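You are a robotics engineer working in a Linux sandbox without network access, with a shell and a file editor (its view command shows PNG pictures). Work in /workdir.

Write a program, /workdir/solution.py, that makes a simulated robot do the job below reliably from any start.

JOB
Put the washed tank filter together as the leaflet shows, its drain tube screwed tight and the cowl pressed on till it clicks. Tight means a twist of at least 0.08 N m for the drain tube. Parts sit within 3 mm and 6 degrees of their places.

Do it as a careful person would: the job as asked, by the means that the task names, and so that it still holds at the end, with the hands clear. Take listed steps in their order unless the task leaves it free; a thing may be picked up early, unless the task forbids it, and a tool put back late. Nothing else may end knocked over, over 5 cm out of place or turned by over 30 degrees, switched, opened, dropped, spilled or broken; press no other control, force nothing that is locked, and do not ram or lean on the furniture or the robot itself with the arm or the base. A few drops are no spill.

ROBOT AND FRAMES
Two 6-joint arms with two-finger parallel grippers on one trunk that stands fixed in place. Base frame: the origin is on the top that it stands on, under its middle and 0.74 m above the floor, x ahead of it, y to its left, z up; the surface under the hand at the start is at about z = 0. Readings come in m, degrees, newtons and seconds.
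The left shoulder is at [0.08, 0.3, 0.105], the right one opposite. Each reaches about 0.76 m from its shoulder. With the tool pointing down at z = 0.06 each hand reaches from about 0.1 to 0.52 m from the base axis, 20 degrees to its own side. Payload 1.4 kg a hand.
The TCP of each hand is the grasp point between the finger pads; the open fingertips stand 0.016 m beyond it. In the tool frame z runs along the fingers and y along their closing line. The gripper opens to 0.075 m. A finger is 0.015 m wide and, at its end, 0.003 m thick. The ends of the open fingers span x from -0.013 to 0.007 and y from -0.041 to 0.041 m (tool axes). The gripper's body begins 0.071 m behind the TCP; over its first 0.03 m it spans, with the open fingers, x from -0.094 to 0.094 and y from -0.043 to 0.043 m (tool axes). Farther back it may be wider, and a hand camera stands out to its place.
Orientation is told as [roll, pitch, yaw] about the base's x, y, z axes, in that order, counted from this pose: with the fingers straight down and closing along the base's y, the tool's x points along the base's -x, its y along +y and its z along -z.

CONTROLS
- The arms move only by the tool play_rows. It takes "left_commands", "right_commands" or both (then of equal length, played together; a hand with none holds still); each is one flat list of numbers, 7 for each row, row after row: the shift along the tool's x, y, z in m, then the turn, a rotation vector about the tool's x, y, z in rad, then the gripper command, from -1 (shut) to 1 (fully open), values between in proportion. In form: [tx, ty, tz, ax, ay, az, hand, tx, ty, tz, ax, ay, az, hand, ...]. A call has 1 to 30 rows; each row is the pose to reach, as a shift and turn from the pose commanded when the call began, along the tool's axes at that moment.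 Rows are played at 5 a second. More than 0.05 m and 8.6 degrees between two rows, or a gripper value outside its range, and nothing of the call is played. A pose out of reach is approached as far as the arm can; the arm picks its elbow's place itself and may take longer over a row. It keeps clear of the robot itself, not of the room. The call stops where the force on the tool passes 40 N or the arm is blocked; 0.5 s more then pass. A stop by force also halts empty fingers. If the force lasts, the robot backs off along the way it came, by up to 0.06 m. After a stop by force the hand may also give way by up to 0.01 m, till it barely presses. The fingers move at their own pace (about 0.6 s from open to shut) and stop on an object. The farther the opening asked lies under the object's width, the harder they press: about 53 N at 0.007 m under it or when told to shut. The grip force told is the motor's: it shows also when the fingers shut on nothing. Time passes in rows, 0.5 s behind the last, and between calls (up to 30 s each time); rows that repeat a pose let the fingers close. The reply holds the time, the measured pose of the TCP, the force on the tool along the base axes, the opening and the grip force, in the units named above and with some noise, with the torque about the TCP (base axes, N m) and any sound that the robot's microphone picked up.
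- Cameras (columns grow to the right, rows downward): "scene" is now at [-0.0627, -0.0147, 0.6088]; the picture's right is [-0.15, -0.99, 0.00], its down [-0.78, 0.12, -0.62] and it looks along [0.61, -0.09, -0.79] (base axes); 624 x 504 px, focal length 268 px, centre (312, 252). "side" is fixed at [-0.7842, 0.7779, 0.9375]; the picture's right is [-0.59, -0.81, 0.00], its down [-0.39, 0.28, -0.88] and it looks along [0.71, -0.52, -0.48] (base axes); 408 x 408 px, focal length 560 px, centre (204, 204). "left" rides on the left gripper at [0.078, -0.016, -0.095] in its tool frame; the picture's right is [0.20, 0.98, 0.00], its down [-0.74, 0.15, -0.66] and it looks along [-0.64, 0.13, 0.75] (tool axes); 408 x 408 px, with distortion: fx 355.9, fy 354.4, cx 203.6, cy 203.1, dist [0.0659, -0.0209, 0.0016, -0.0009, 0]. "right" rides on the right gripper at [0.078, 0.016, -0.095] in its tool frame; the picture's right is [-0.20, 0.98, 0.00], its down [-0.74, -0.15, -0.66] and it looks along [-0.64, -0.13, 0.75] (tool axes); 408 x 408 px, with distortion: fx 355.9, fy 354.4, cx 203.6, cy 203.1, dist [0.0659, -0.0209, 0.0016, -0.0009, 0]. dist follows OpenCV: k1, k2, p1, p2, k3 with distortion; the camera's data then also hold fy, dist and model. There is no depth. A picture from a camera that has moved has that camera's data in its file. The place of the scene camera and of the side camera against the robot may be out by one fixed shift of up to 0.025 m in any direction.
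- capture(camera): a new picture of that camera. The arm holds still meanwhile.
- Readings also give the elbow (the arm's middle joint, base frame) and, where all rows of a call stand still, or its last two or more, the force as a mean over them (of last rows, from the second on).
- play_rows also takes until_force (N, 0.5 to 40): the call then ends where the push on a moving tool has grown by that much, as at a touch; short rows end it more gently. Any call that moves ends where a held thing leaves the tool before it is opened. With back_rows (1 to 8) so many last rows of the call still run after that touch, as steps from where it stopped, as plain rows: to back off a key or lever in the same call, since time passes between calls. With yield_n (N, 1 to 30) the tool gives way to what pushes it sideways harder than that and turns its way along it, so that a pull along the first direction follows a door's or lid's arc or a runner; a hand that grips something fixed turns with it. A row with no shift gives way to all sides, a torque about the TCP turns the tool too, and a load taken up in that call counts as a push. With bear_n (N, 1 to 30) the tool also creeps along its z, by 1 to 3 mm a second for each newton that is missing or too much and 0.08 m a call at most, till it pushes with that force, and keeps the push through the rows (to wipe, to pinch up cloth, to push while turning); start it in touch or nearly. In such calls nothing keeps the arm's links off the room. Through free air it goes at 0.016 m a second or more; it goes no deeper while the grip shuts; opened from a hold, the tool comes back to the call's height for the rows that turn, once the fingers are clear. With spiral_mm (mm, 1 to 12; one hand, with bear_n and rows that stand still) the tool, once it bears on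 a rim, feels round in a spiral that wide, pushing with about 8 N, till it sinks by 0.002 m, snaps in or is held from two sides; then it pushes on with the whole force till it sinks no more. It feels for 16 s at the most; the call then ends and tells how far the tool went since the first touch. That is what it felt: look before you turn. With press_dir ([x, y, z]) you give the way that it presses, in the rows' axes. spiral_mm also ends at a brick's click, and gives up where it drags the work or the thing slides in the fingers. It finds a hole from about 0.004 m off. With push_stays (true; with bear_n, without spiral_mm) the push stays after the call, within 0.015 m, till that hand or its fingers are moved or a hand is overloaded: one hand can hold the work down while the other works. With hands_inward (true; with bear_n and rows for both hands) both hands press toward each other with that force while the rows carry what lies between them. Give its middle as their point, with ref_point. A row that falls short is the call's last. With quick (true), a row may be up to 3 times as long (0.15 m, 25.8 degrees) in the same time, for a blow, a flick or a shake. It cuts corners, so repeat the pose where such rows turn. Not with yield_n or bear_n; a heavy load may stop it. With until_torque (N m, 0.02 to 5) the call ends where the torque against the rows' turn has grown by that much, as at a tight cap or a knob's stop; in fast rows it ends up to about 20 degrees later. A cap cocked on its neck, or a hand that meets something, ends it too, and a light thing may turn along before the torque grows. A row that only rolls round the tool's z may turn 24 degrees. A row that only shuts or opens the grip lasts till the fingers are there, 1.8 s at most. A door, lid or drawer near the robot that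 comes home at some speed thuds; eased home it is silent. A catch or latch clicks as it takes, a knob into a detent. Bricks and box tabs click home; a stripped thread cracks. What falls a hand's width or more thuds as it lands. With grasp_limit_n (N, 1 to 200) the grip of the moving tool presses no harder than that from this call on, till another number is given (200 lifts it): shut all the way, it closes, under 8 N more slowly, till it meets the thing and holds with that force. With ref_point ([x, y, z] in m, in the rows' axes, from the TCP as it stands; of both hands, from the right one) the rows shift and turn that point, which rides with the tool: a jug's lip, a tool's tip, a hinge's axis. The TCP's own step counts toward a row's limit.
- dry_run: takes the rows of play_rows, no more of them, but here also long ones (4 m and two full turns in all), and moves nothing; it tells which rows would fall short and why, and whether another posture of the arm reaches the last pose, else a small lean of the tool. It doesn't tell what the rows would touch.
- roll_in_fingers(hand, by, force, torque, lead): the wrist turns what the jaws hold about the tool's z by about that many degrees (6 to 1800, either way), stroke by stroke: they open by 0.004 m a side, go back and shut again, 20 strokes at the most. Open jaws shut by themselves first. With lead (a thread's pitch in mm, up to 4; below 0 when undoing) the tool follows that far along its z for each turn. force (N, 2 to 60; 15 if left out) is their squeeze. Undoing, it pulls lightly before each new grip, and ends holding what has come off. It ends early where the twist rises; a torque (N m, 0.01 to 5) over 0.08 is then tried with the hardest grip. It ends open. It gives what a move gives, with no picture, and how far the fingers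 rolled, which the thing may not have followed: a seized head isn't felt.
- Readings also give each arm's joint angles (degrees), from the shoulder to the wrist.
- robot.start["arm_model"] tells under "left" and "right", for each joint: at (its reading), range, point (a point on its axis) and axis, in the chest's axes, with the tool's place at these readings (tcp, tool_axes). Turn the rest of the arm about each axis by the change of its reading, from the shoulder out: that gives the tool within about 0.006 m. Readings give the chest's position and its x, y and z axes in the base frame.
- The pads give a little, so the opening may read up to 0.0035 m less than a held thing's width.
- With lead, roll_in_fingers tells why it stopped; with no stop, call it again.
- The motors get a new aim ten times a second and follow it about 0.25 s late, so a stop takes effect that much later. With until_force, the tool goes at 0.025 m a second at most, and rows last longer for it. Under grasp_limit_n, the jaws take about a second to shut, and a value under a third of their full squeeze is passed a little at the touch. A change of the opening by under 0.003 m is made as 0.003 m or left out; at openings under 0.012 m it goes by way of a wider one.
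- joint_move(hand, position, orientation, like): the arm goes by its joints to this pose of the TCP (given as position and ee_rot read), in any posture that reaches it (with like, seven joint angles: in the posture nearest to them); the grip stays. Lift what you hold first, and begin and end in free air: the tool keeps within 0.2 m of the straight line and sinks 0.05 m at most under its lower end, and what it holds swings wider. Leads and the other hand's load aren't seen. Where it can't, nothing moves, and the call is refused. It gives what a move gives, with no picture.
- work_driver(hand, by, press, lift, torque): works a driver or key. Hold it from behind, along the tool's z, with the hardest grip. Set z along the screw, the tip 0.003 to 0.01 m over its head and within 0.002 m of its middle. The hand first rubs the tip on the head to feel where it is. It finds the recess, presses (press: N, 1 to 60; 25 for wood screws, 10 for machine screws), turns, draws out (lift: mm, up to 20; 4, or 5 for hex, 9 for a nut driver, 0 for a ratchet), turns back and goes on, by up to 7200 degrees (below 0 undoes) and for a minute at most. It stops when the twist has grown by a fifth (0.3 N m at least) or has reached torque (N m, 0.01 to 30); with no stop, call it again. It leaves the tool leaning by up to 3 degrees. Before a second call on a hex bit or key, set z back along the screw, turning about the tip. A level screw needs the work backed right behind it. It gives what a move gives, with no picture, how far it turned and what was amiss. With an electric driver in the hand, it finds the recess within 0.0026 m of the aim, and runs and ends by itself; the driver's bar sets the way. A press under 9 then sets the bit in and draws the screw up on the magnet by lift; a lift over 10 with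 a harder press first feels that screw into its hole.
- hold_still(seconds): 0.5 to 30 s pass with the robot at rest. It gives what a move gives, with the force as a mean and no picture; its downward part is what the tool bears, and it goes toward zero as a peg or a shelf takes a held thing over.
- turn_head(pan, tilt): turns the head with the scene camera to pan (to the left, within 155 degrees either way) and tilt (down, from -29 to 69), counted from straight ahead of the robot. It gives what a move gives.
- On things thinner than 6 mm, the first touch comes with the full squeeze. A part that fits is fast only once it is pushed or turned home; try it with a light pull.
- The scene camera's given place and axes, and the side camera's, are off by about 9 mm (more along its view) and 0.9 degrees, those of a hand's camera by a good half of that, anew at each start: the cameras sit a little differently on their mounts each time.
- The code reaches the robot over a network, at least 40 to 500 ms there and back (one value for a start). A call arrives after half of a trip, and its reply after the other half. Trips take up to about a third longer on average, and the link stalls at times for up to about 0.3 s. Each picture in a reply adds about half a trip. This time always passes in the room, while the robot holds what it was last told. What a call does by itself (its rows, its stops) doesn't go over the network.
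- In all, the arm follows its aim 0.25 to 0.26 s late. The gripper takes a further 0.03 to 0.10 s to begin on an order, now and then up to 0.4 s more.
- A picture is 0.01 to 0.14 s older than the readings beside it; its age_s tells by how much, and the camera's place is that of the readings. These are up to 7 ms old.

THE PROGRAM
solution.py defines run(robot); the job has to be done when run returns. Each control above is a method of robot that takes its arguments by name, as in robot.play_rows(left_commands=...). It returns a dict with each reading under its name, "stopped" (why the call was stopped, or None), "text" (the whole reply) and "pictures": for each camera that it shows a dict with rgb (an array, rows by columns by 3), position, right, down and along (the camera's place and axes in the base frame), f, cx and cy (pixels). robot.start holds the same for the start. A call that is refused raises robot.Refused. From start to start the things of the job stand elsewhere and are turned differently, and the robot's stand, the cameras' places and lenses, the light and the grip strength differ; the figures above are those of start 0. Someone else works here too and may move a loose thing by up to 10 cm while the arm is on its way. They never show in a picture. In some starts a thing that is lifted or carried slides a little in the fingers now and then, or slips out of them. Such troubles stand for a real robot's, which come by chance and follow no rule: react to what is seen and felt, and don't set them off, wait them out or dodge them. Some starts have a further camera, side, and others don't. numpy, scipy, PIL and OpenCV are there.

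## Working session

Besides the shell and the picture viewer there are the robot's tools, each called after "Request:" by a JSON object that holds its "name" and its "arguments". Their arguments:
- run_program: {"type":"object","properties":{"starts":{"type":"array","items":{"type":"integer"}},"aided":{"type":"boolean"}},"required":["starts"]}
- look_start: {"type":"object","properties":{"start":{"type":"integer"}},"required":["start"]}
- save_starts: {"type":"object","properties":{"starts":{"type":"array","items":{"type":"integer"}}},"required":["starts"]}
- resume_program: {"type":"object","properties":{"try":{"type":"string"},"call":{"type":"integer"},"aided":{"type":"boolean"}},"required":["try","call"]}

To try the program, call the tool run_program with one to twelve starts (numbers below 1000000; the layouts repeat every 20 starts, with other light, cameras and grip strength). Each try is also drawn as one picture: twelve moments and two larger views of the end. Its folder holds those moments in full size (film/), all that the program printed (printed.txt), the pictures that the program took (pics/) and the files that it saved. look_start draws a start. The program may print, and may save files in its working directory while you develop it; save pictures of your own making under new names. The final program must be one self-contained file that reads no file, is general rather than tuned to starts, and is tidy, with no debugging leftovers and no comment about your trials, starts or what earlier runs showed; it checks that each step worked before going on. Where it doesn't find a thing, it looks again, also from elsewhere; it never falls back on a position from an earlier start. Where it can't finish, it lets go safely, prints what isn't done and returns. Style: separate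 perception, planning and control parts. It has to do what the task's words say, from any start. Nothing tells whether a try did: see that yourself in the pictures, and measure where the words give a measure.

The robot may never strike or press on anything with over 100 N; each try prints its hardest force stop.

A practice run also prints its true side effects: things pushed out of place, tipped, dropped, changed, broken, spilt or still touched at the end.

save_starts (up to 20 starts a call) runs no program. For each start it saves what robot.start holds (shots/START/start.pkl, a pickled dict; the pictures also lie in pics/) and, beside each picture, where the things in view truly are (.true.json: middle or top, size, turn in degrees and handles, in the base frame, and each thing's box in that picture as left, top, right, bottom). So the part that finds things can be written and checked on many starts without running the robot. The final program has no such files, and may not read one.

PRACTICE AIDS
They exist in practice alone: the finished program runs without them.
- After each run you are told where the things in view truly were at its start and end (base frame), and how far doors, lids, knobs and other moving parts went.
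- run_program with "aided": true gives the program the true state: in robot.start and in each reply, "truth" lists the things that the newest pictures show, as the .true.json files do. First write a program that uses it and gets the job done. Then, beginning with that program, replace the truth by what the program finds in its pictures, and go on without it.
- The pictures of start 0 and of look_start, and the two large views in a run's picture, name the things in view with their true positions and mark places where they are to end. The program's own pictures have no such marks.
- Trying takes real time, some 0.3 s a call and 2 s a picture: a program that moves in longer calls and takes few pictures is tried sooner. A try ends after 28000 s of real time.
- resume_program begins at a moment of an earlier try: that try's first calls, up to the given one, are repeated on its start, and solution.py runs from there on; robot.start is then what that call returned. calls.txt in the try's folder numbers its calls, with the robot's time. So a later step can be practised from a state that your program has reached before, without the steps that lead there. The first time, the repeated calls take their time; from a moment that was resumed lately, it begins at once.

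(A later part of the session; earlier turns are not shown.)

```bash
cd /workdir && cat src/1_geometry.py src/2_models.py
```

```text
"""Puts the tank filter together: seal, mesh filter, crumb basket, drain tube, cowl.

Perception fits edge models of the parts to the pictures and keeps one joint estimate of
where the parts, the cameras and the hands truly are. Planning picks a hand, a grasp and a
clear path. Control moves the soft arms by that estimate. The job strings the steps together
and checks each of them.
"""
import re
from collections import namedtuple

import cv2
import numpy as np
from scipy.spatial.transform import Rotation

MM = 1e-3
DEG = np.pi / 180
HANDS = ("left", "right")
UP = np.array([0.0, 0.0, 1.0])
FINGERS_DOWN = np.diag([-1.0, 1.0, -1.0])


class StepFailed(Exception):
    """A step could not be done; the text says why."""


def other_hand(hand):
    return HANDS[1 - HANDS.index(hand)]


# ======================================================================================
# Geometry
# ======================================================================================

def turn(rotvec):
    return Rotation.from_rotvec(rotvec).as_matrix()


def turn_of(matrix):
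    return Rotation.from_matrix(matrix).as_rotvec()


def about(axis, angle):
    """Rotations about one coordinate axis, for one angle or an array of them."""
    angle = np.asarray(angle, float)
    i, j = (axis + 1) % 3, (axis + 2) % 3
    out = np.zeros(angle.shape + (3, 3))
    out[..., axis, axis] = 1
    out[..., i, i] = out[..., j, j] = np.cos(angle)
    out[..., j, i] = np.sin(angle)
    out[..., i, j] = -np.sin(angle)
    return out


def pose(position=(0, 0, 0), rotation=np.eye(3)):
    position, rotation = np.asarray(position, float), np.asarray(rotation, float)
    out = np.zeros(np.broadcast_shapes(position.shape[:-1], rotation.shape[:-2]) + (4, 4))
    out[..., :3, :3], out[..., :3, 3], out[..., 3, 3] = rotation, position, 1
    return out


def inverse(frame):
    return np.linalg.inv(frame)


def apply(frame, points):
    points = np.asarray(points, float)
    moved = points @ np.swapaxes(frame[..., :3, :3], -1, -2)
    return moved + (frame[..., None, :3, 3] if points.ndim > 1 else frame[..., :3, 3])


def nudged(frame, change):
    """A frame shifted, and turned about its own origin, along its parent's axes."""
    return pose(frame[..., :3, 3] + change[..., :3], turn(change[..., 3:]) @ frame[..., :3, :3])


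def difference(frame, reference):
    """The change that nudges the reference onto the frame."""
    swing = turn_of(frame[..., :3, :3] @ np.swapaxes(reference[..., :3, :3], -1, -2))
    return np.concatenate([frame[..., :3, 3] - reference[..., :3, 3], swing], -1)


def shifted(frame, shift):
    return pose(frame[..., :3, 3] + shift, frame[..., :3, :3])


def raised(frame, height):
    return shifted(frame, UP * height)


def between(start, end, shares):
    return nudged(start, np.multiply.outer(shares, difference(end, start)))


def unit(vectors):
    return vectors / (np.linalg.norm(vectors, axis=-1, keepdims=True) + 1e-12)


def swing_onto(source, target):
    """The smallest rotation that takes one direction onto another."""
    normal = np.cross(source, target)
    return turn(unit(normal) * np.arctan2(np.linalg.norm(normal), source @ target))


def lean_of(frame):
    return np.arccos(np.clip(frame[2, 2], -1, 1))


def spread(shift, swing, axes=np.eye(3)):
    """The covariance of a frame from its doubts (mm and degrees) along three axes."""
    root = np.kron(np.eye(2), axes) * np.r_[np.ones(3) * shift * MM, np.ones(3) * swing * DEG]
    return root @ root.T


class Kinematics:
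    """Closed-form kinematics of one arm; both arms use the right arm's signs for their joints."""

    def __init__(self, start, hand):
        model, used = start["arm_model"][hand], [0, 1, 3, 4, 5, 6]
        points = np.array(model["point"])[used] + start["chest position"]
        axes = unit(np.array(model["axis"])[used])
        at = np.radians(model["at"])[used]
        frame, rest = np.eye(4), []
        for point, axis, angle in zip(points, axes, np.radians([0, 0, 90, 90, 90, 0]) - at):
            rest.append(apply(frame, point))
            rotation = turn(axis * angle)
            frame = frame @ pose(point - rotation @ point, rotation)
        tcp = apply(frame, np.add(model["tcp"], start["chest position"]))
        wrist = np.array([rest[5][0], rest[5][1], rest[4][2]])
        forearm = rest[3] - rest[2]
        self.base = np.array([rest[0][0], rest[0][1], rest[1][2]])
        self.offset = rest[1][0] - rest[0][0]
        self.upper = rest[2][2] - rest[1][2]
        self.fore = np.hypot(forearm[0], forearm[2])
        self.crook = np.arctan2(forearm[2], forearm[0])
        self.link = rest[3][2] - wrist[2]
        self.tool = FINGERS_DOWN @ (tcp - wrist)
        self.limits = np.radians(model["range"])[used]
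        self.limits[0] = np.sort(self.limits[0] * np.sign(axes[0, 2]))
        self.limits[4] -= np.pi / 2

    def skeleton(self, joints):
        """Shoulder, elbow, forearm end and wrist."""
        joints = np.asarray(joints)
        pitch = np.cumsum(joints[..., 1:4], -1) - [0, self.crook, 0]
        lengths = [self.upper, self.fore, self.link]
        lead = np.zeros(joints.shape[:-1] + (1,))
        out = self.offset + np.concatenate([lead, np.cumsum(np.sin(pitch) * lengths, -1)], -1)
        high = np.concatenate([lead, np.cumsum(np.cos(pitch) * lengths, -1)], -1)
        return self.base + np.stack([out * np.cos(joints[..., :1]), out * np.sin(joints[..., :1]), high], -1)

    def forward(self, joints):
        joints = np.asarray(joints)
        rotation = (about(2, joints[..., 0]) @ about(1, joints[..., 1:4].sum(-1) - np.pi) @ FINGERS_DOWN
                    @ about(0, joints[..., 4]) @ about(2, joints[..., 5]))
        return pose(self.skeleton(joints)[..., 3, :] + rotation @ self.tool, rotation)

    def solve(self, frames):
        """Joint angles for tool poses, and how far (rad) they stay from the arm's limits."""
        rotation = frames[..., :3, :3]
        wrist = frames[..., :3, 3] - rotation @ self.tool - self.base
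        yaw = np.arctan2(wrist[..., 1], wrist[..., 0])
        behind = np.abs(yaw) > 125 * DEG
        yaw = np.where(behind, yaw - np.pi * np.sign(yaw), yaw)
        local = about(2, -yaw) @ rotation
        pitch = np.arctan2(local[..., 0, 2], local[..., 2, 2])
        pitch = np.where(pitch < -np.pi / 6, pitch + 2 * np.pi, pitch)
        side = -np.arcsin(np.clip(local[..., 1, 2], -1, 1))
        roll = np.arctan2(local[..., 1, 0], local[..., 1, 1])
        out = np.hypot(wrist[..., 0], wrist[..., 1]) * np.where(behind, -1, 1)
        out = out - self.offset - self.link * np.sin(pitch)
        high = wrist[..., 2] - self.link * np.cos(pitch)
        cosine = (out ** 2 + high ** 2 - self.upper ** 2 - self.fore ** 2) / (2 * self.upper * self.fore)
        bend = np.arccos(np.clip(cosine, -1, 1))
        shoulder = np.arctan2(out, high) - np.arctan2(self.fore * np.sin(bend), self.upper + self.fore * np.cos(bend))
        elbow = bend + self.crook
        joints = np.stack([yaw, shoulder, elbow, pitch - shoulder - elbow, side, roll], -1)
        return joints, np.where(np.abs(cosine) < 1, self.margin(joints), -1.0)

    def margin(self, joints):
        free = np.minimum(joints - self.limits[:, 0], self.limits[:, 1] - joints).min(-1)
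        return np.minimum(free, joints[..., 2] - self.crook - 10 * DEG)


# ======================================================================================
# Models of the parts and of the robot's body (sizes in mm)
# ======================================================================================

PLAIN, RED, YELLOW, BLUE, BLACK, GREY, STEEL = range(7)


class Outline(namedtuple("Outline", "points along outward rim tint")):
    """Points on a model's edges; rim marks those on its silhouette."""

    @classmethod
    def of(cls, points, along, outward, rim, tint):
        count = len(points)
        return cls(points, np.broadcast_to(along, (count, 3)), np.broadcast_to(outward, (count, 3)),
                   np.broadcast_to(rim, count), np.full(count, tint))

    @classmethod
    def joined(cls, outlines):
        return cls(*map(np.concatenate, zip(*outlines)))

    def take(self, which):
        return Outline(*(field[which] for field in self))

    def thinned(self, most):
        return self.take(slice(None, None, len(self.points) // most + 1))


def box_distance(beyond):
    """Signed distance from a box, given how far points lie beyond each pair of its faces."""
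    return np.sqrt(sum(np.maximum(b, 0) ** 2 for b in beyond)) + np.minimum(np.maximum.reduce(beyond), 0)


class Turned:
    """A body of revolution: corners (radius, height) counter-clockwise; faint ones leave no clear edge."""

    def __init__(self, corners, tint=PLAIN, faint=(), at=(0, 0, 0)):
        self.corners, self.tint, self.faint, self.at = np.array(corners) * MM, tint, faint, np.array(at) * MM
        self.sides = np.roll(self.corners, -1, 0) - self.corners
        self.normals = unit(self.sides[:, ::-1] * [1, -1])
        self.drums = [(max(r, r + dr), z, z + dz) for (r, z), (dr, dz) in zip(self.corners, self.sides) if dz > 0]

    def skin(self):
        """Points on the outside."""
        ring = about(2, np.arange(12) * 30 * DEG)[:, :, 0]
        return self.at + np.concatenate([ring * r + UP * z for r, low, high in self.drums
                                         for z in np.linspace(low, high, int((high - low) / 0.02) + 2)])

    def distance(self, points):
        points = points - self.at
        radius, height = np.hypot(points[..., 0], points[..., 1]), points[..., 2]
        return np.minimum.reduce([box_distance([radius - r, np.maximum(low - height, height - high)])
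                                  for r, low, high in self.drums])

    def hides(self, eye, points):
        """Which points lie behind the body as seen from the eye."""
        rays, eye = points - eye, eye - self.at
        a, b, c = rays[:, 0] ** 2 + rays[:, 1] ** 2, rays[:, :2] @ eye[:2], eye[:2] @ eye[:2]
        hidden = np.zeros(len(rays), bool)
        for (r, z), (dr, dz) in zip(self.corners, self.sides):
            if dz == 0:
                t = (z - eye[2]) / (rays[:, 2] + 1e-12)
                radius = np.sqrt(np.abs(a * t * t + 2 * b * t + c))
                hidden |= (t > 0) & (t < 0.995) & ((radius - r) * (radius - r - dr) < 0)
                continue
            slope, level = dr / dz * rays[:, 2], r + dr / dz * (eye[2] - z)
            square, half = a - slope ** 2 + 1e-15, b - level * slope
            gap = half ** 2 - square * (c - level ** 2)
            for sign in (-1, 1):
                t = (sign * np.sqrt(np.abs(gap)) - half) / square
                share = (eye[2] + t * rays[:, 2] - z) / dz
                hidden |= (gap > 0) & (t > 0) & (t < 0.995) & (share >= 0) & (share <= 1)
        return hidden

    def outline(self, eye, step):
        eye, pieces = eye - self.at, []
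        for i, (r, z) in enumerate(self.corners):
            before, after = self.normals[i - 1], self.normals[i]
            if r > 0 and i not in self.faint:
                spokes = about(2, np.linspace(0, 2 * np.pi, max(12, int(2 * np.pi * r / step)), endpoint=False))
                points = spokes @ [r, 0, z]
                faces = [spokes @ [n[0], 0, n[1]] for n in (before, after)]
                first, second = (((eye - points) * face).sum(1) > 0 for face in faces)
                convex = before[0] * after[1] > before[1] * after[0]
                ring = Outline.of(points + self.at, spokes[:, :, 1], unit(sum(faces)), first != second, self.tint)
                pieces.append(ring.take(first | second if convex else first & second))
            count = int(np.linalg.norm(self.sides[i]) / step)
            cosine = (after[0] * r - after[1] * (eye[2] - z)) / (after[0] * np.hypot(*eye[:2]) + 1e-12)
            if after[0] > 0.3 and count and abs(cosine) < 1:
                flank = [r, z] + np.outer((np.arange(count) + 0.5) / count, self.sides[i])
                for spoke in about(2, np.arctan2(eye[1], eye[0]) + np.arccos(cosine) * np.array([-1, 1])):
                    plane = spoke[:, ::2].T
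                    pieces.append(Outline.of(flank @ plane + self.at, unit(self.sides[i]) @ plane,
                                             after @ plane, True, self.tint))
        return Outline.joined(pieces)


class Slab:
    """A square plate: corners (half width, height) of its edge, from the bottom up."""

    def __init__(self, corners, tint=PLAIN):
        self.corners, self.tint = np.array(corners) * MM, tint
        self.half, self.top = self.corners.max(0)

    def distance(self, points):
        return box_distance([np.abs(points[..., 0]) - self.half, np.abs(points[..., 1]) - self.half,
                             points[..., 2] - self.top])

    def hides(self, eye, points):
        return np.zeros(len(points), bool)

    def outline(self, eye, step):
        pieces, run = [], np.arange(5 * MM - self.half, self.half - 5 * MM, 1.5 * step)
        for side in about(2, np.arange(4) * 90 * DEG):
            rise = np.arctan2(eye[2] - self.corners[:, 1], eye @ side[:, 0] - self.corners[:, 0])
            half, height = self.corners[rise.argmax()]
            outward = side @ [np.sin(rise.max()), 0, -np.cos(rise.max())]
            pieces.append(Outline.of(side @ [half, 0, height] + np.outer(run, side[:, 1]), side[:, 1],
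                                     outward, True, self.tint))
        return Outline.joined(pieces)


class Fingers:
    """The silhouette of the open fingers in their own hand's camera, in the tool frame."""

    CORNERS = np.array([[6.1, 24.4, -52], [5.8, 7.5, -10.9], [5.6, 2.7, 16.8], [5, 0, 16.4],
                        [-5.4, 0, 16.4], [-18.1, 0, 2.35], [-53.7, 2.5, -37]]) * MM
    OUTWARD = unit(np.array([[1, 1, 0], [1, 1, 0], [1, 0, 1], [0, -1, 1], [-1, -1, 1], [-1, -1, 1]]))

    def __init__(self, gap):
        self.gap = gap

    def hides(self, eye, points):
        return np.zeros(len(points), bool)

    def outline(self, eye, step):
        pieces = []
        for mirror in np.array([[1, 1, 1], [1, -1, 1]]):
            corners = (self.CORNERS + [0, self.gap / 2, 0]) * mirror
            for start, side, outward in zip(corners, np.diff(corners, axis=0), self.OUTWARD * mirror):
                count = int(np.linalg.norm(side) / step) + 1
                points = start + np.outer((np.arange(count) + 0.5) / count, side)
                pieces.append(Outline.of(points, unit(side), outward, True, BLACK))
        return Outline.joined(pieces)


class Thing:
    """A rigid thing made of shapes."""

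    def __init__(self, *shapes):
        self.shapes = shapes

    def distance(self, points):
        return np.minimum.reduce([shape.distance(points) for shape in self.shapes])

    def hides(self, eye, points):
        return np.logical_or.reduce([shape.hides(eye, points) for shape in self.shapes])

    def outline(self, eye, step):
        """The edges that the thing does not hide itself."""
        outline = Outline.joined([shape.outline(eye, step) for shape in self.shapes])
        return outline.take(~self.hides(eye, outline.points + 0.1 * MM * outline.outward))


class Part(Thing):
    """A round loose part; its frame lies in the middle of its bottom face."""

    def __init__(self, shape, lying_slope):
        super().__init__(shape)
        self.radius, self.height = shape.corners.max(0)
        self.skin, self.lying_slope = shape.skin(), lying_slope * DEG


PARTS = {
    "seal": Part(Turned([(17, 0), (29, 0), (29, 10), (17, 10)], RED), 0),
    "basket": Part(Turned([(11, 0), (24.3, 0), (24.3, 41), (29, 41), (29, 51), (22.6, 51), (20.7, 49.4),
                           (20.7, 3), (11, 3)], YELLOW, faint=(0, 2, 7)), 6.5),
    "cowl": Part(Turned([(0, 0), (17, 0), (17, 19.7), (11.1, 26), (0, 26)], BLACK), 0),
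    "mesh": Part(Turned([(17, 0), (29, 0), (29, 70), (25.4, 70), (25.4, 3), (17, 3)], STEEL, faint=(0, 4, 5)), 0),
    "tube": Part(Turned([(0, 0), (9.9, 0), (9.9, 95), (15, 99.5), (15, 127), (10, 127), (10, 137.2), (8.5, 138),
                         (7.4, 138), (0, 138)], GREY, faint=(2, 5, 7)), 2.9),
}
BOARD = Slab([(99.5, 0), (99.8, 1.6), (100, 7), (98.5, 8.2)], BLUE)
HOLDER = Turned([(11.5, 8), (16, 8), (16, 28), (11.5, 28)], faint=(0, 1), at=(58, 62, 0))
PLATE = Slab([(64.5, 0), (65, 1), (65, 9), (64, 10)])
WALL = Turned([(30.7, 10), (36, 10), (36, 28), (32.1, 28), (30.7, 25.5)], faint=(0,))
BOSS = Turned([(10.6, 10), (15.7, 10), (15.7, 28), (11.8, 28), (10.6, 26.3)], YELLOW, faint=(0,))
THINGS = {"board": Thing(BOARD, HOLDER), "sump": Thing(PLATE, WALL, BOSS), **PARTS}

# The heights over the table between which a part's foot can come to rest on the stack: in its place, and on the rim above.
STACK_HEIGHTS = {"seal": (10, 30), "mesh": (20, 30), "basket": (50, 93), "tube": (14, 56), "cowl": (141, 154)}

FINGERTIP = 16.6 * MM
FULL_GAP = 75 * MM
CAMERA_MOUNTS = {"left": pose([0.078, -0.016, -0.0945], turn([-0.5989, -0.4883, 1.3038])),
                 "right": pose([0.078, 0.016, -0.0945], turn([-0.5147, -0.6318, 1.6902]))}
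HEAD_POST = np.array([[0, 0, 0.03], [-0.02, 0, 0.2], [-0.05, 0, 0.4], [-0.07, 0, 0.6]])


def gripper_blocks(hand, gap):
    """The gripper as convex blocks of 8 corners in the tool frame: the fingers', then the body's and the camera's."""
    def block(*sections):
        return [[x, y, z] for z, xs, ys in sections for x in xs for y in ys]

    finger = [(16.6, -5.4, 2.8), (2.4, -18.1, 5.2), (-10.9, -30, 7.5), (-37, -54, 18.2), (-65, -90, 29)]
    inner, side = gap / 2 / MM, np.sign(CAMERA_MOUNTS[hand][1, 3])
    fingers = [block(*[(z, (far, 6), (sign * inner, sign * (inner + thick))) for z, far, thick in pair])
               for sign in (-1, 1) for pair in zip(finger, finger[1:])]
    body = [block((-64, (-94, 7), (-52, 52)), (-100, (-94, 7), (-52, 52))),
            block((-100, (-76, -12), (-32, 32)), (-150, (-76, -12), (-32, 32))),
            block((-105, (-12, 70), (0, side * 30)), (-125, (-12, 70), (0, side * 30))),
            block((-89, (70, 104), (0, side * 36)), (-123, (70, 104), (0, side * 36)))]
    return np.array(fingers) * MM, np.array(body) * MM


def arm_balls(arm, joints):
    """Middles and radii of balls that cover an arm from its foot to its wrist."""
    bones = arm.skeleton(joints)
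    foot = np.broadcast_to(arm.base * [1, 1, 0.3], bones[..., :1, :].shape)
    shares = np.linspace(0, 1, 5, endpoint=False)[:, None]
    links = [bones[..., i, None, :] * (1 - shares) + bones[..., i + 1, None, :] * shares for i in (0, 1)]
    radii = np.r_[55, 55, 45, 42, 42, 45, 55, 45, 40, 40, 40, 45, 45] * MM
    return np.concatenate([foot, *links, bones[..., 2:, :]], -2), radii
```

```bash
cd /workdir && cat src/3_perception.py
```

```text
# ======================================================================================
# Perception: fitting a model to a picture
# ======================================================================================

def ramp(values, low, high):
    return np.clip((values - low) / (high - low), 0, 1)


def sample(image, pixels):
    """Interpolated image values at an array of pixels with two leading axes; zero outside."""
    return cv2.remap(image, np.ascontiguousarray(pixels, np.float32), None, cv2.INTER_LINEAR)


class Picture:
    """One camera picture with its lens, its colour classes and the directions of its edges."""

    def __init__(self, camera, data):
        self.camera = camera
        axes = Rotation.from_matrix(np.column_stack([data["right"], data["down"], data["along"]]))
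        self.told = pose(data["position"], axes.as_matrix())
        self.focal = np.array([data["f"], data.get("fy", data["f"])])
        self.centre = np.array([data["cx"], data["cy"]])
        self.lens = list(data.get("dist", [0] * 5))
        self.rgb = cv2.GaussianBlur(self._balanced(np.asarray(data["rgb"], np.float32)), (0, 0), 0.6)
        self.size = np.array(self.rgb.shape[1::-1])
        self.tints = self._tints()
        self.grain = self._grain()
        self.free = np.ones(self.rgb.shape[:2], np.float32)

    @staticmethod
    def _balanced(rgb):
        """The picture scaled so that the pale table and paper come out neutral, at 1."""
        pixels = rgb[::4, ::4].reshape(-1, 3)
        pale = pixels[pixels.min(1) >= np.percentile(pixels.min(1), 85)]
        white = np.median(pale, 0)
        return rgb / np.clip(white, max(0.75 * white.max(), 110), None)

    def _tints(self):
        red, green, blue = np.moveaxis(self.rgb, -1, 0)
        light = self.rgb.max(-1)
        scale = light + 0.08
        chroma = light - self.rgb.min(-1)
        cool = (blue - red) / scale
        return {RED: ramp((red - green) / (light + 0.02), 0.25, 0.45) * ramp((green - blue) / scale, 0.25, 0.15),
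                YELLOW: ramp((np.minimum(red, green) - blue) / scale, 0.18, 0.36),
                BLUE: ramp(cool, 0.3, 0.55),
                BLACK: ramp(light, 0.5, 0.3) * ramp(chroma, 0.22, 0.12),
                GREY: ramp(chroma / scale, 0.55, 0.35) * ramp(light, 0.15, 0.25) * ramp(cool, -0.15, 0.05),
                STEEL: ramp(cool, -0.4, -0.2)}

    def _grain(self):
        """Per pixel the cosine and sine of twice the edge's normal, shrunk where the edge is weak."""
        shade = np.sqrt(self.rgb + 0.02)
        dx, dy = (cv2.Scharr(shade, cv2.CV_32F, *order) / 32 for order in ((1, 0), (0, 1)))
        xx, yy, xy = (dx * dx).sum(-1), (dy * dy).sum(-1), (dx * dy).sum(-1)
        return np.dstack([xx - yy, 2 * xy]) / (xx + yy + 0.012 ** 2)[..., None]

    def project(self, points):
        """Pixels of points in the camera's frame; those behind it land far outside."""
        depth = np.maximum(points[..., 2], 1 * MM)
        x, y = points[..., 0] / depth, points[..., 1] / depth
        k1, k2, p1, p2, k3 = self.lens
        square = np.minimum(x * x + y * y, 1.5)
        gain = 1 + square * (k1 + square * (k2 + square * k3))
        bent = [x * gain + p2 * square + np.clip(2 * x * (p1 * y + p2 * x), -0.1, 0.1),
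                y * gain + p1 * square + np.clip(2 * y * (p1 * y + p2 * x), -0.1, 0.1)]
        return np.stack(bent, -1) * self.focal + self.centre

    def draw(self, outline, frames):
        """Pixels of an outline at one or many poses, and its outward normals there."""
        pixels = self.project(apply(frames, outline.points))
        along = unit(self.project(apply(frames, outline.points + 0.1 * MM * outline.along)) - pixels)
        normals = along[..., ::-1] * [1, -1]
        outward = self.project(apply(frames, outline.points + 0.1 * MM * outline.outward)) - pixels
        return pixels, np.where((normals * outward).sum(-1, keepdims=True) < 0, -normals, normals)

    def cover(self, image, points, grow):
        """Blanks the convex hull of points (camera frame) in an image, grown by some pixels."""
        points = points[points[:, 2] > 10 * MM]
        if len(points) > 2:
            hull = cv2.convexHull(np.clip(self.project(points), -5000, 5000).round().astype(np.int32))
            cv2.fillConvexPoly(image, hull, 0)
            cv2.polylines(image, [hull], True, 0, 2 * grow)

    def tint_at(self, outline, pixels, blur=0):
        """For pixels of shape (many, points, 2): how much each has the colour of its outline point."""
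        values = np.zeros(pixels.shape[:2], np.float32)
        for tint in set(outline.tint) - {PLAIN}:
            image = cv2.GaussianBlur(self.tints[tint], (0, 0), blur) if blur else self.tints[tint]
            values[:, outline.tint == tint] = sample(image, pixels[:, outline.tint == tint])
        return values

    def agreement(self, pixels, normals, blur=0):
        """How well the picture's edges run across the normals, from -1 to 1."""
        grain = sample(cv2.GaussianBlur(self.grain, (0, 0), blur) if blur else self.grain, pixels)
        x, y = normals[..., 0], normals[..., 1]
        return grain[..., 0] * (x * x - y * y) + grain[..., 1] * 2 * x * y

    def rate(self, outline, frames, blur, free):
        """A rough score for many poses of an outline, forgiving of errors of about blur pixels."""
        pixels, normals = self.draw(outline, frames)
        probe = normals * (1 + blur)
        inside, outside = (self.tint_at(outline, pixels + side * probe, blur / 2) for side in (-1, 1))
        colour = outline.rim * (inside - 0.7 * outside)
        return (((1 + blur / 2) * self.agreement(pixels, normals, blur) + colour) * sample(free, pixels)).mean(1)

    def edges(self, outline, pixels, normals, reach):
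        """The likeliest edge within reach of each pixel: its offset along the normal, and a weight."""
        offsets = np.arange(-reach - 1, reach + 1.1, 0.5)
        line = pixels + offsets[:, None, None] * normals
        beside = normals[:, ::-1] * [1.2, -1.2]
        colours = sum(sample(self.rgb, line + side * beside) for side in (-1, 0, 1)) / 3
        strength = np.linalg.norm(colours[2:] - colours[:-2], axis=-1)
        tints = np.pad(self.tint_at(outline, line), ((2, 2), (0, 0)), "edge")
        fall = np.clip(tints[:-6] - tints[6:], 0, 1) * outline.rim
        before, middle, after = strength[:-2], strength[1:-1], strength[2:]
        offsets = offsets[2:-2, None]
        merit = ((middle >= before) & (middle > after) & (middle > 0.02)) * np.sqrt(middle) * (0.3 + fall[1:-1])
        merit = merit * np.exp(-0.5 * (offsets / (0.6 * reach)) ** 2)
        best = merit.argmax(0), np.arange(len(pixels))
        exact = offsets + 0.25 * (before - after) / np.minimum(before - 2 * middle + after, -1e-9)
        weight = (merit[best] > 0) * np.minimum(middle[best] / 0.08, 1)
        return np.where(weight > 0, exact[best], 0), weight * np.where(fall[1:-1][best] > 0.3, 1, min(1, 3 / reach) ** 2)


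Sighting = namedtuple("Sighting", "frame root pull quality count surprise")


class Matcher:
    """Fits one thing to one picture; all frames are in the camera's frame, others may hide the thing."""

    FEWEST_POINTS = 14
    DRAWS = np.random.default_rng(0).standard_normal((2000, 6)) * 1.4

    def __init__(self, picture, thing, others, free):
        self.picture, self.thing, self.others, self.free = picture, thing, others, free

    def outline(self, frame, others=()):
        eye = inverse(frame)[:3, 3]
        spacing = (4 if self.picture.camera in HANDS else 2) * np.linalg.norm(eye) / self.picture.focal[0]
        outline = self.thing.outline(eye, spacing)
        for other, place in others:
            inside = inverse(place)
            points = apply(inside @ frame, outline.points + 0.1 * MM * outline.outward)
            outline = outline.take(~other.hides(inside[:3, 3], points))
        return outline

    def in_view(self, outline, frame):
        pixels = self.picture.project(apply(frame, outline.points))
        framed = ((pixels > 4) & (pixels < self.picture.size - 5)).all(1)
        return outline.take(framed & (sample(self.free, pixels[None])[0] > 0.99) if framed.any() else framed)

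    def slopes(self, outline, frame, normals):
        """How far each outline point moves along its normal (pixels) as the frame is nudged."""
        points = apply(frame, outline.points)
        moved = self.picture.project(points + 1e-6 * np.eye(3)[:, None]) - self.picture.project(points)
        push = (moved * normals).sum(-1).T / 1e-6
        return np.c_[push, np.cross(points - frame[:3, 3], push)]

    def refine(self, frame, expected, cov, reach):
        """Pulls the outline onto the nearest edges. The seventh unknown is how much silhouettes bloom."""
        prior = np.pad(np.linalg.inv(cov), (0, 1))
        prior[6, 6] = 0.3 ** -2
        reaches = [r for r in (24, 16, 10, 7, 4.5) if r <= reach] + [3, 2.5, 2, 2]
        for count, reach in enumerate(reaches):
            if count % 3 == 0:
                outline = self.in_view(self.outline(frame, self.others), frame)
                if len(outline.points) < self.FEWEST_POINTS:
                    return None
            pixels, normals = self.picture.draw(outline, frame)
            offsets, weights = self.picture.edges(outline, pixels, normals, reach)
            slopes = np.c_[self.slopes(outline, frame, normals), outline.rim]
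            weights = weights / (reach / 4) ** 2 / max(2, len(offsets) / 60)
            drawn_back = prior @ np.r_[difference(expected, frame), 0]
            step = np.zeros(7)
            for width in (reach / 2, reach / 3, reach / 4):
                weighted = slopes.T * weights / (1 + ((offsets - slopes @ step) / width) ** 2) ** 2
                step = np.linalg.solve(weighted @ slopes + prior, weighted @ offsets + drawn_back)
            fitted, frame = frame, nudged(frame, step[:6])
        root, pull = self._evidence(weighted @ slopes + np.diag([0] * 6 + [prior[6, 6]]), weighted @ offsets)
        change = difference(frame, expected)
        return Sighting(frame, root, pull - root @ difference(frame, fitted), self.quality(outline, frame),
                        len(offsets), change @ prior[:6, :6] @ change)

    @staticmethod
    def _evidence(information, gradient):
        """The fit as six unit-noise equations root @ change = pull, none surer than the models are true."""
        share = information[:6, 6] / information[6, 6]
        gradient = gradient[:6] - share * gradient[6]
        information = information[:6, :6] - np.outer(share, information[6, :6])
        floor = np.r_[0.12 * MM, 0.12 * MM, 0.3 * MM, np.full(3, 0.15 * DEG)]
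        values, vectors = np.linalg.eigh(information * np.outer(floor, floor))
        values = np.maximum(values, 1e-9)
        root = (vectors * np.sqrt(values / (1 + values))).T / floor
        return root, vectors.T @ (gradient * floor) / np.sqrt(values * (1 + values))

    def quality(self, outline, frame):
        """Near 1 where the picture has an edge right on all the outline and the right colour inside it."""
        pixels, normals = self.picture.draw(outline, frame[None])
        offsets, weights = self.picture.edges(outline, pixels[0], normals[0], 2)
        hits = np.maximum(self.picture.agreement(pixels, normals)[0], 0) * (weights > 0) / (1 + (offsets / 1.0) ** 4)
        tinted = outline.rim & (outline.tint != PLAIN)
        wrong = 1 - self.picture.tint_at(outline, pixels - 2 * normals)[0, tinted]
        return np.average(hits, weights=0.5 + outline.rim) * ramp(wrong.sum() / (outline.rim.sum() + 10), 0.9, 0.4)

    def track(self, expected, cov):
        """The best fit near an expected pose, or None where too little of the thing is in view."""
        cov = cov + spread(0.1, 0.05)
        outline = self.outline(expected, self.others)
        shown = self.in_view(outline, expected)
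        if len(shown.points) < self.FEWEST_POINTS:
            return None
        slopes = self.slopes(shown, expected, self.picture.draw(shown, expected)[1])
        doubt = np.sqrt(((slopes @ cov) * slopes).sum(1).mean())
        if len(shown.points) < min(10 * doubt, 50):
            return None
        starts, reach = [expected], 3
        if doubt > 1:
            blur = np.clip(doubt / 6, 1, 4)
            draws = self.DRAWS[:int(100 * min(doubt, 20))]
            frames = nudged(expected, draws @ np.linalg.cholesky(cov).T)
            scores = self.picture.rate(outline.thinned(150), frames, blur, self.free)
            starts, reach = self.leaders(frames, scores * (1 - 0.004 * (draws ** 2).sum(1)), 3), min(2 * doubt, 5 * blur)
        return max(filter(None, (self.refine(start, expected, cov, reach) for start in starts)), key=self.merit, default=None)

    def reach(self, frame, spacing):
        """How many pixels a fit may have to go from a pose on a grid of this spacing."""
        return max(4, 2 * spacing * self.picture.focal[0] / frame[2, 3])

    def search(self, frames, spacing):
        """The likeliest few of many poses that lie about spacing apart."""
        pixels = self.picture.project(frames[:, :3, 3])
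        frames = frames[((pixels > -20) & (pixels < self.picture.size + 20)).all(1)]
        if not len(frames):
            return []
        eyes = -np.einsum("nji,nj->ni", frames[:, :3, :3], frames[:, :3, 3])
        if isinstance(self.thing, Part):
            spin = about(2, np.arctan2(eyes[:, 1], eyes[:, 0]))
            frames, eyes = frames @ pose(rotation=spin), np.einsum("nji,nj->ni", spin, eyes)
        blur = self.reach(np.median(frames, 0), spacing) / 4
        aspects, scores = np.round(unit(eyes) * 4) @ [1, 10, 100], np.zeros(len(frames))
        for aspect in np.unique(aspects):
            alike = np.flatnonzero(aspects == aspect)
            outline = self.outline(frames[alike[len(alike) // 2]])
            for most, share in ((16, 0.1), (90, 1)):
                for batch in np.array_split(alike, len(alike) // 5000 + 1):
                    scores[batch] = self.picture.rate(outline.thinned(most), frames[batch], blur, self.free)
                alike = alike[np.argsort(-scores[alike])]
                scores[alike[int(share * len(alike)) + 1:]] = -1
                alike = alike[:int(share * len(alike)) + 1]
        return self.leaders(frames, scores, 5)

    def leaders(self, frames, scores, count):
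        """The best scoring poses that differ from each other in the picture."""
        frames, chosen = frames[np.argsort(-scores)[:300]], []
        marks = self.picture.project(apply(frames, [[0, 0, 0], [0, 0, 0.04]]))
        while len(frames) and len(chosen) < count:
            chosen.append(frames[0])
            apart = np.abs(marks - marks[0]).max((1, 2)) > 4
            frames, marks = frames[apart], marks[apart]
        return chosen

    @staticmethod
    def merit(sighting):
        return sighting.quality * sighting.count ** 0.25 * (1 - 0.004 * sighting.surprise)


# ======================================================================================
< truncated lines 271-298 >
...f.blocks[name]], self.cov = mean, change @ self.cov @ change.T

    def fade(self, name, keep, sigma):
        block = self.blocks[name]
        self.rewrite(name, keep * self.mean[block], keep[:, None] * np.eye(len(self.mean))[block])
        self.loosen(name, np.diag((1 - keep ** 2) * sigma ** 2))

    def linearise(self, frame_of, mean=None):
        size = len(self.mean)
        frames = frame_of((self.mean if mean is None else mean) + 1e-6 * np.eye(size + 1, size, -1))
        return frames[0], difference(frames[1:], frames[0]).T / 1e-6

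    def predict(self, frame_of):
        frame, slope = self.linearise(frame_of)
        return frame, slope @ self.cov @ slope.T

    def absorb(self, frame_of, sighting):
        mean = self.mean
        for _ in range(3):
            frame, slope = self.linearise(frame_of, mean)
            slope = sighting.root @ slope
            gain = np.linalg.solve(slope @ self.cov @ slope.T + np.eye(6), slope @ self.cov).T
            miss = sighting.pull - sighting.root @ difference(frame, sighting.frame)
            mean = self.mean + gain @ (miss + slope @ (mean - self.mean))
        rest = np.eye(len(mean)) - gain @ slope
        self.mean, self.cov = mean, rest @ self.cov @ rest.T + gain @ gain.T


def read_pose(reply, hand):
    rotation = Rotation.from_euler("xyz", reply[hand + "_ee_rot"], degrees=True).as_matrix()
    return pose(reply[hand + "_position"], rotation @ FINGERS_DOWN)


class World:
    """Where the hands, the cameras and the things truly are, as far as readings and pictures tell.

    Each known thing has a carrier that it moves with: a hand, the sump, or None for the table.
    """

    PLAY = np.array([0.12, 0.1, 0.12, 0.15, 0.15, 0.15]) * DEG
    BACKLASH = 0.2 * DEG

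    def __init__(self, start):
        self.filter = Filter()
        self.arms = {hand: Kinematics(start, hand) for hand in HANDS}
        self.joints = {hand: self.arms[hand].solve(read_pose(start, hand))[0] for hand in HANDS}
        self.slack = dict.fromkeys(HANDS, 0.0)
        self.gaps, self.carriers, self.anchors = {}, {}, {}
        self.filter.put("scene", np.zeros(6), spread(18, 1.0))
        for hand in HANDS:
            self.filter.put((hand, "offset"), np.zeros(6), np.eye(6) * (2.2 * DEG) ** 2)
            self.filter.put((hand, "sag"), np.zeros(3), np.eye(3) * (3 * DEG) ** 2)
            self.filter.put((hand, "backlash"), [self.BACKLASH], [[(0.1 * DEG) ** 2]])
            self.filter.put((hand, "play"), np.zeros(6), np.diag(self.PLAY ** 2))
            self.filter.put((hand, "mount"), np.zeros(6), spread([3, 3, 7], 0.4, CAMERA_MOUNTS[hand][:3, :3]))
        self.read(start)

    def read(self, reply):
        """Takes in the readings; what was known of a joint's play fades as it moves."""
        for hand in HANDS:
            joints = self.arms[hand].solve(read_pose(reply, hand))[0]
            moved = joints - self.joints[hand]
            self.slack[hand] = np.clip(self.slack[hand] + moved[0] / self.BACKLASH, -1, 1)
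            self.filter.fade((hand, "play"), np.exp(-np.abs(moved) / (4 * DEG)), self.PLAY)
            self.filter.loosen((hand, "offset"), np.eye(6) * np.linalg.norm(moved) * (0.1 * DEG) ** 2)
            self.joints[hand], self.gaps[hand] = joints, reply[hand + "_finger_gap"]

    def joint_error(self, hand, joints, slack, states=None):
        """True minus read joint angles: fixed offsets, sag under the arm's weight, backlash and play."""
        bones = self.arms[hand].skeleton(joints)
        levers = (bones[3, :2] - bones[:3, :2]) @ [np.cos(joints[0]), np.sin(joints[0])] - [0.25, 0.2, 0.02]
        error = self.filter.get((hand, "offset"), states) + self.filter.get((hand, "play"), states)
        error[..., 1:4] += self.filter.get((hand, "sag"), states) * levers
        error[..., :1] -= self.filter.get((hand, "backlash"), states) * slack
        return error

    def true_joints(self, hand, states=None):
        return self.joints[hand] + self.joint_error(hand, self.joints[hand], self.slack[hand], states)

    def tool(self, hand, states=None):
        return self.arms[hand].forward(self.true_joints(hand, states))

    def camera(self, picture, states=None):
        if picture.camera not in HANDS:
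            return nudged(picture.told, self.filter.get("scene", states))
        mount = nudged(CAMERA_MOUNTS[picture.camera], self.filter.get((picture.camera, "mount"), states))
        return self.tool(picture.camera, states) @ mount

    def local(self, name, states=None):
        """A thing's frame in that of its carrier."""
        return nudged(self.anchors[name], self.filter.get(name, states))

    def _carrier_frame(self, carrier, states):
        if carrier is None:
            return np.eye(4)
        return self.tool(carrier, states) if carrier in HANDS else self.frame(carrier, states)

    def frame(self, name, states=None):
        return self._carrier_frame(self.carriers[name], states) @ self.local(name, states)

    def knows(self, name):
        return name in self.carriers

    def holder(self, name):
        return self.carriers[name] if self.carriers.get(name) in HANDS else None

    def carried(self, carrier):
        return [name for name in self.carriers if self.carriers[name] == carrier]

    def place(self, name, frame, cov):
        self.anchors[name], self.carriers[name] = frame, None
        self.filter.put(name, np.zeros(6), cov)

    def forget(self, name):
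        self.carriers.pop(name, None)

    def hand_over(self, name, carrier):
        def frame_of(states):
            return inverse(self._carrier_frame(carrier, states)) @ self.frame(name, states)

        self.anchors[name], slope = self.filter.linearise(frame_of)
        self.filter.rewrite(name, np.zeros(6), slope)
        self.carriers[name] = carrier

    def loosen(self, name, shift, swing):
        """Allows for a thing having moved by some mm and degrees along its carrier's axes."""
        self.filter.loosen(name, spread(shift, swing))

    def jolt(self, name):
        """Allows for a thing having slid or tipped in the hand or where it rests."""
        if self.holder(name):
            self.loosen(name, [5, 1.5, 5], [3, 10, 3])
        else:
            self.filter.loosen(name, resting_doubt(name, self.frame(name), 5))

    def shake(self, hand, times=1):
        """Allows for the play in an arm's joints having been taken up by a contact."""
        self.filter.loosen((hand, "play"), np.diag((times * self.PLAY) ** 2))

    def support(self, points):
        """The height of the table, the board or the sump's plate under points."""
        heights = np.zeros(points.shape[:-1])
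        for name, slab, top in (("board", BOARD, 8 * MM), ("sump", PLATE, PLATE.top)):
            if self.knows(name):
                heights[np.abs(apply(inverse(self.frame(name)), points)[..., :2]).max(-1) < slab.half] = top
        return heights


def stance_of(frame):
    return "upright" if frame[2, 2] > 0.7 else "inverted" if frame[2, 2] < -0.7 else "lying"


def resting_body(name, stance):
    """A part's frame when it rests with its middle over the origin."""
    part = PARTS[name]
    tipped = about(1, {"upright": 0, "inverted": np.pi, "lying": np.pi / 2 - part.lying_slope}[stance])
    return pose([-tipped[0, 2] * part.height / 2, 0, -(part.skin @ tipped[2]).min()], tipped)


def grid(middle, span, spacing):
    axes = [np.arange(at - span, at + span, spacing) for at in middle[:2]]
    return np.stack(np.meshgrid(*axes, [0.0]), -1).reshape(-1, 3)


def resting_poses(world, name, stance, spots, spacing):
    """The poses in which a thing may rest on some spots: 'upright', 'lying', 'inverted' or 'stacked' on the sump."""
    if name not in PARTS:
        return pose(spots[:, None], about(2, np.arange(-45, 45, 5) * DEG)).reshape(-1, 4, 4)
    if stance == "stacked":
        spots = spots[np.linalg.norm(spots - world.frame("sump")[:3, 3], axis=1) < 15 * MM]
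        return pose(spots[:, None] + np.outer(np.arange(*STACK_HEIGHTS[name], 3) * MM, UP)).reshape(-1, 4, 4)
    headings = np.arange(0, 2 * np.pi, 2.5 * spacing / PARTS[name].height) if stance == "lying" else [0.0]
    spots = spots + np.outer(world.support(spots), UP)
    return (pose(spots[:, None], about(2, headings)) @ resting_body(name, stance)).reshape(-1, 4, 4)


def resting_doubt(name, frame, sideways, askew=False):
    """How well a resting thing's pose is known when its place is known to some mm; askew, it may lean on something."""
    if name not in PARTS:
        return spread([sideways, sideways, 0.2], [0.1, 0.1, 4])
    if askew:
        return spread([sideways, sideways, 5], 8)
    if stance_of(frame) == "lying":
        return spread([sideways, sideways, 3], [2.5, 2.5, 6])
    lean = 2 if name == "tube" else 0.4
    return spread([sideways, sideways, 0.3], [lean, lean, 0.1])


class Eyes:
    """Reads pictures into the world's estimate. A fit's quality tells whether a thing is there."""

    GONE, GOOD, CLEAR, SURE = 0.25, 0.4, 0.55, 0.8

    def __init__(self, world):
        self.world = world

    def open(self, camera, data):
        """A picture in which what the robot itself covers is marked."""
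        picture, world = Picture(camera, data), self.world
        to_camera = inverse(world.camera(picture))
        for hand in HANDS:
            for block in np.concatenate(gripper_blocks(hand, world.gaps[hand]))[:9 if hand == camera else None]:
                picture.cover(picture.free, apply(to_camera @ world.tool(hand), block), 3)
            middles, radii = arm_balls(world.arms[hand], world.true_joints(hand))
            ring = about(2, np.arange(8) * 45 * DEG)[:, :, 0]
            balls = apply(to_camera, middles)[:, None] + 0.8 * radii[:, None, None] * ring
            for pair in zip(balls, balls[1:]) if hand != camera else ():
                picture.cover(picture.free, np.concatenate(pair), 1)
        return picture

    def calibrate(self, hand, data):
        """Learns from the open fingers' silhouette where the camera sits on its hand."""
        picture, world = Picture(hand, data), self.world
        picture.free[int(0.85 * picture.size[1]):] = 0

        def frame_of(states):
            return inverse(world.camera(picture, states)) @ world.tool(hand, states)

        matcher = Matcher(picture, Thing(Fingers(world.gaps[hand])), [], picture.free)
        self._accept(frame_of, matcher.track(*world.filter.predict(frame_of)))

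    def _accept(self, frame_of, sighting):
        good = sighting is not None and sighting.quality > self.GOOD and sighting.surprise < 60
        if good:
            self.world.filter.absorb(frame_of, sighting)
        return good

    def _matcher(self, picture, name, free):
        to_camera = inverse(self.world.camera(picture))
        others = [(THINGS[other], to_camera @ self.world.frame(other)) for other in self.world.carriers if other != name]
        return Matcher(picture, THINGS[name], others, free)

    def _frame_of(self, picture, name):
        return lambda states: inverse(self.world.camera(picture, states)) @ self.world.frame(name, states)

    def follow(self, picture):
        """Tracks all things and gives their qualities; those that the picture can't judge are left out."""
        def plainness(name):
            matcher, frame = self._matcher(picture, name, picture.free), self._frame_of(picture, name)(None)
            shown = matcher.in_view(matcher.outline(frame, matcher.others), frame)
            return len(shown.points) + 3 * np.isin(shown.tint, (RED, YELLOW, BLUE)).sum()

        qualities = {}
        for name in sorted(self.world.carriers, key=plainness, reverse=True):
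            placed = any(quality > self.GOOD and not self.world.holder(other) for other, quality in qualities.items())
            quality = self._track(picture, name, placed or picture.camera not in HANDS)
            if quality is not None:
                qualities[name] = quality
        return qualities

    def _track(self, picture, name, camera_placed):
        """Fits the thing where expected, and also as if it or the arm had been jolted."""
        world, frame_of = self.world, self._frame_of(picture, name)
        matcher = self._matcher(picture, name, picture.free)
        sighting = matcher.track(*world.filter.predict(frame_of))
        quality = sighting.quality if sighting else 0
        if quality < self.SURE:
            calm = world.filter.cov.copy()
            if name != "sump" or quality < self.GOOD:
                world.jolt(name)
            if not camera_placed and not world.holder(name):
                world.shake(picture.camera, 4)
            wider = matcher.track(*world.filter.predict(frame_of))
            if wider and wider.count > 40 and wider.quality > max(self.GOOD, quality + (0.2 if name == "sump" else 0.1)):
                sighting = wider
            else:
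                world.filter.cov = calm
        if self._accept(frame_of, sighting):
            return sighting.quality
        return min(quality, self.GOOD) if sighting and sighting.count > 50 else None

    def find(self, picture, name, stances, middle, span, least=GOOD):
        """Searches a square of the table for a thing, whatever was believed of it before."""
        world = self.world
        camera, doubt = world.filter.predict(lambda states: world.camera(picture, states))
        to_camera, free = inverse(camera), picture.free.copy()
        spacing = 4 * MM if name in PARTS else 6 * MM
        spots = grid(middle, span, spacing)
        pixels = picture.project(apply(to_camera, spots))
        spots = spots[((pixels > -picture.size / 4) & (pixels < 1.25 * picture.size)).all(1)]
        for other in set(world.carried(None)) & PARTS.keys() - {name}:
            picture.cover(free, apply(to_camera @ world.frame(other), PARTS[other].skin), 1)
        matcher, swing = self._matcher(picture, name, free), np.kron(np.eye(2), to_camera[:3, :3])
        vague = spread(1, 0.3) if world.knows("board") else doubt
        fits = []
        for stance in stances:
            frames = resting_poses(world, name, stance, spots, spacing)
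            for start in matcher.search(to_camera @ frames, spacing):
                rest = camera @ start
                for askew in (False, True) if "stacked" in stances else (False,):
                    cov = resting_doubt(name, rest, 6, askew) + vague
                    sighting = matcher.refine(start, start, swing @ cov @ swing.T, matcher.reach(start, spacing))
                    if sighting and sighting.quality > least:
                        fits.append((Matcher.merit(sighting) * (0.85 if askew else 1), sighting, rest, askew))
        if fits:
            _, sighting, rest, askew = max(fits, key=lambda fit: fit[0])
            world.place(name, rest, resting_doubt(name, rest, 40, askew))
            world.filter.absorb(self._frame_of(picture, name), sighting)
        return bool(fits)
```

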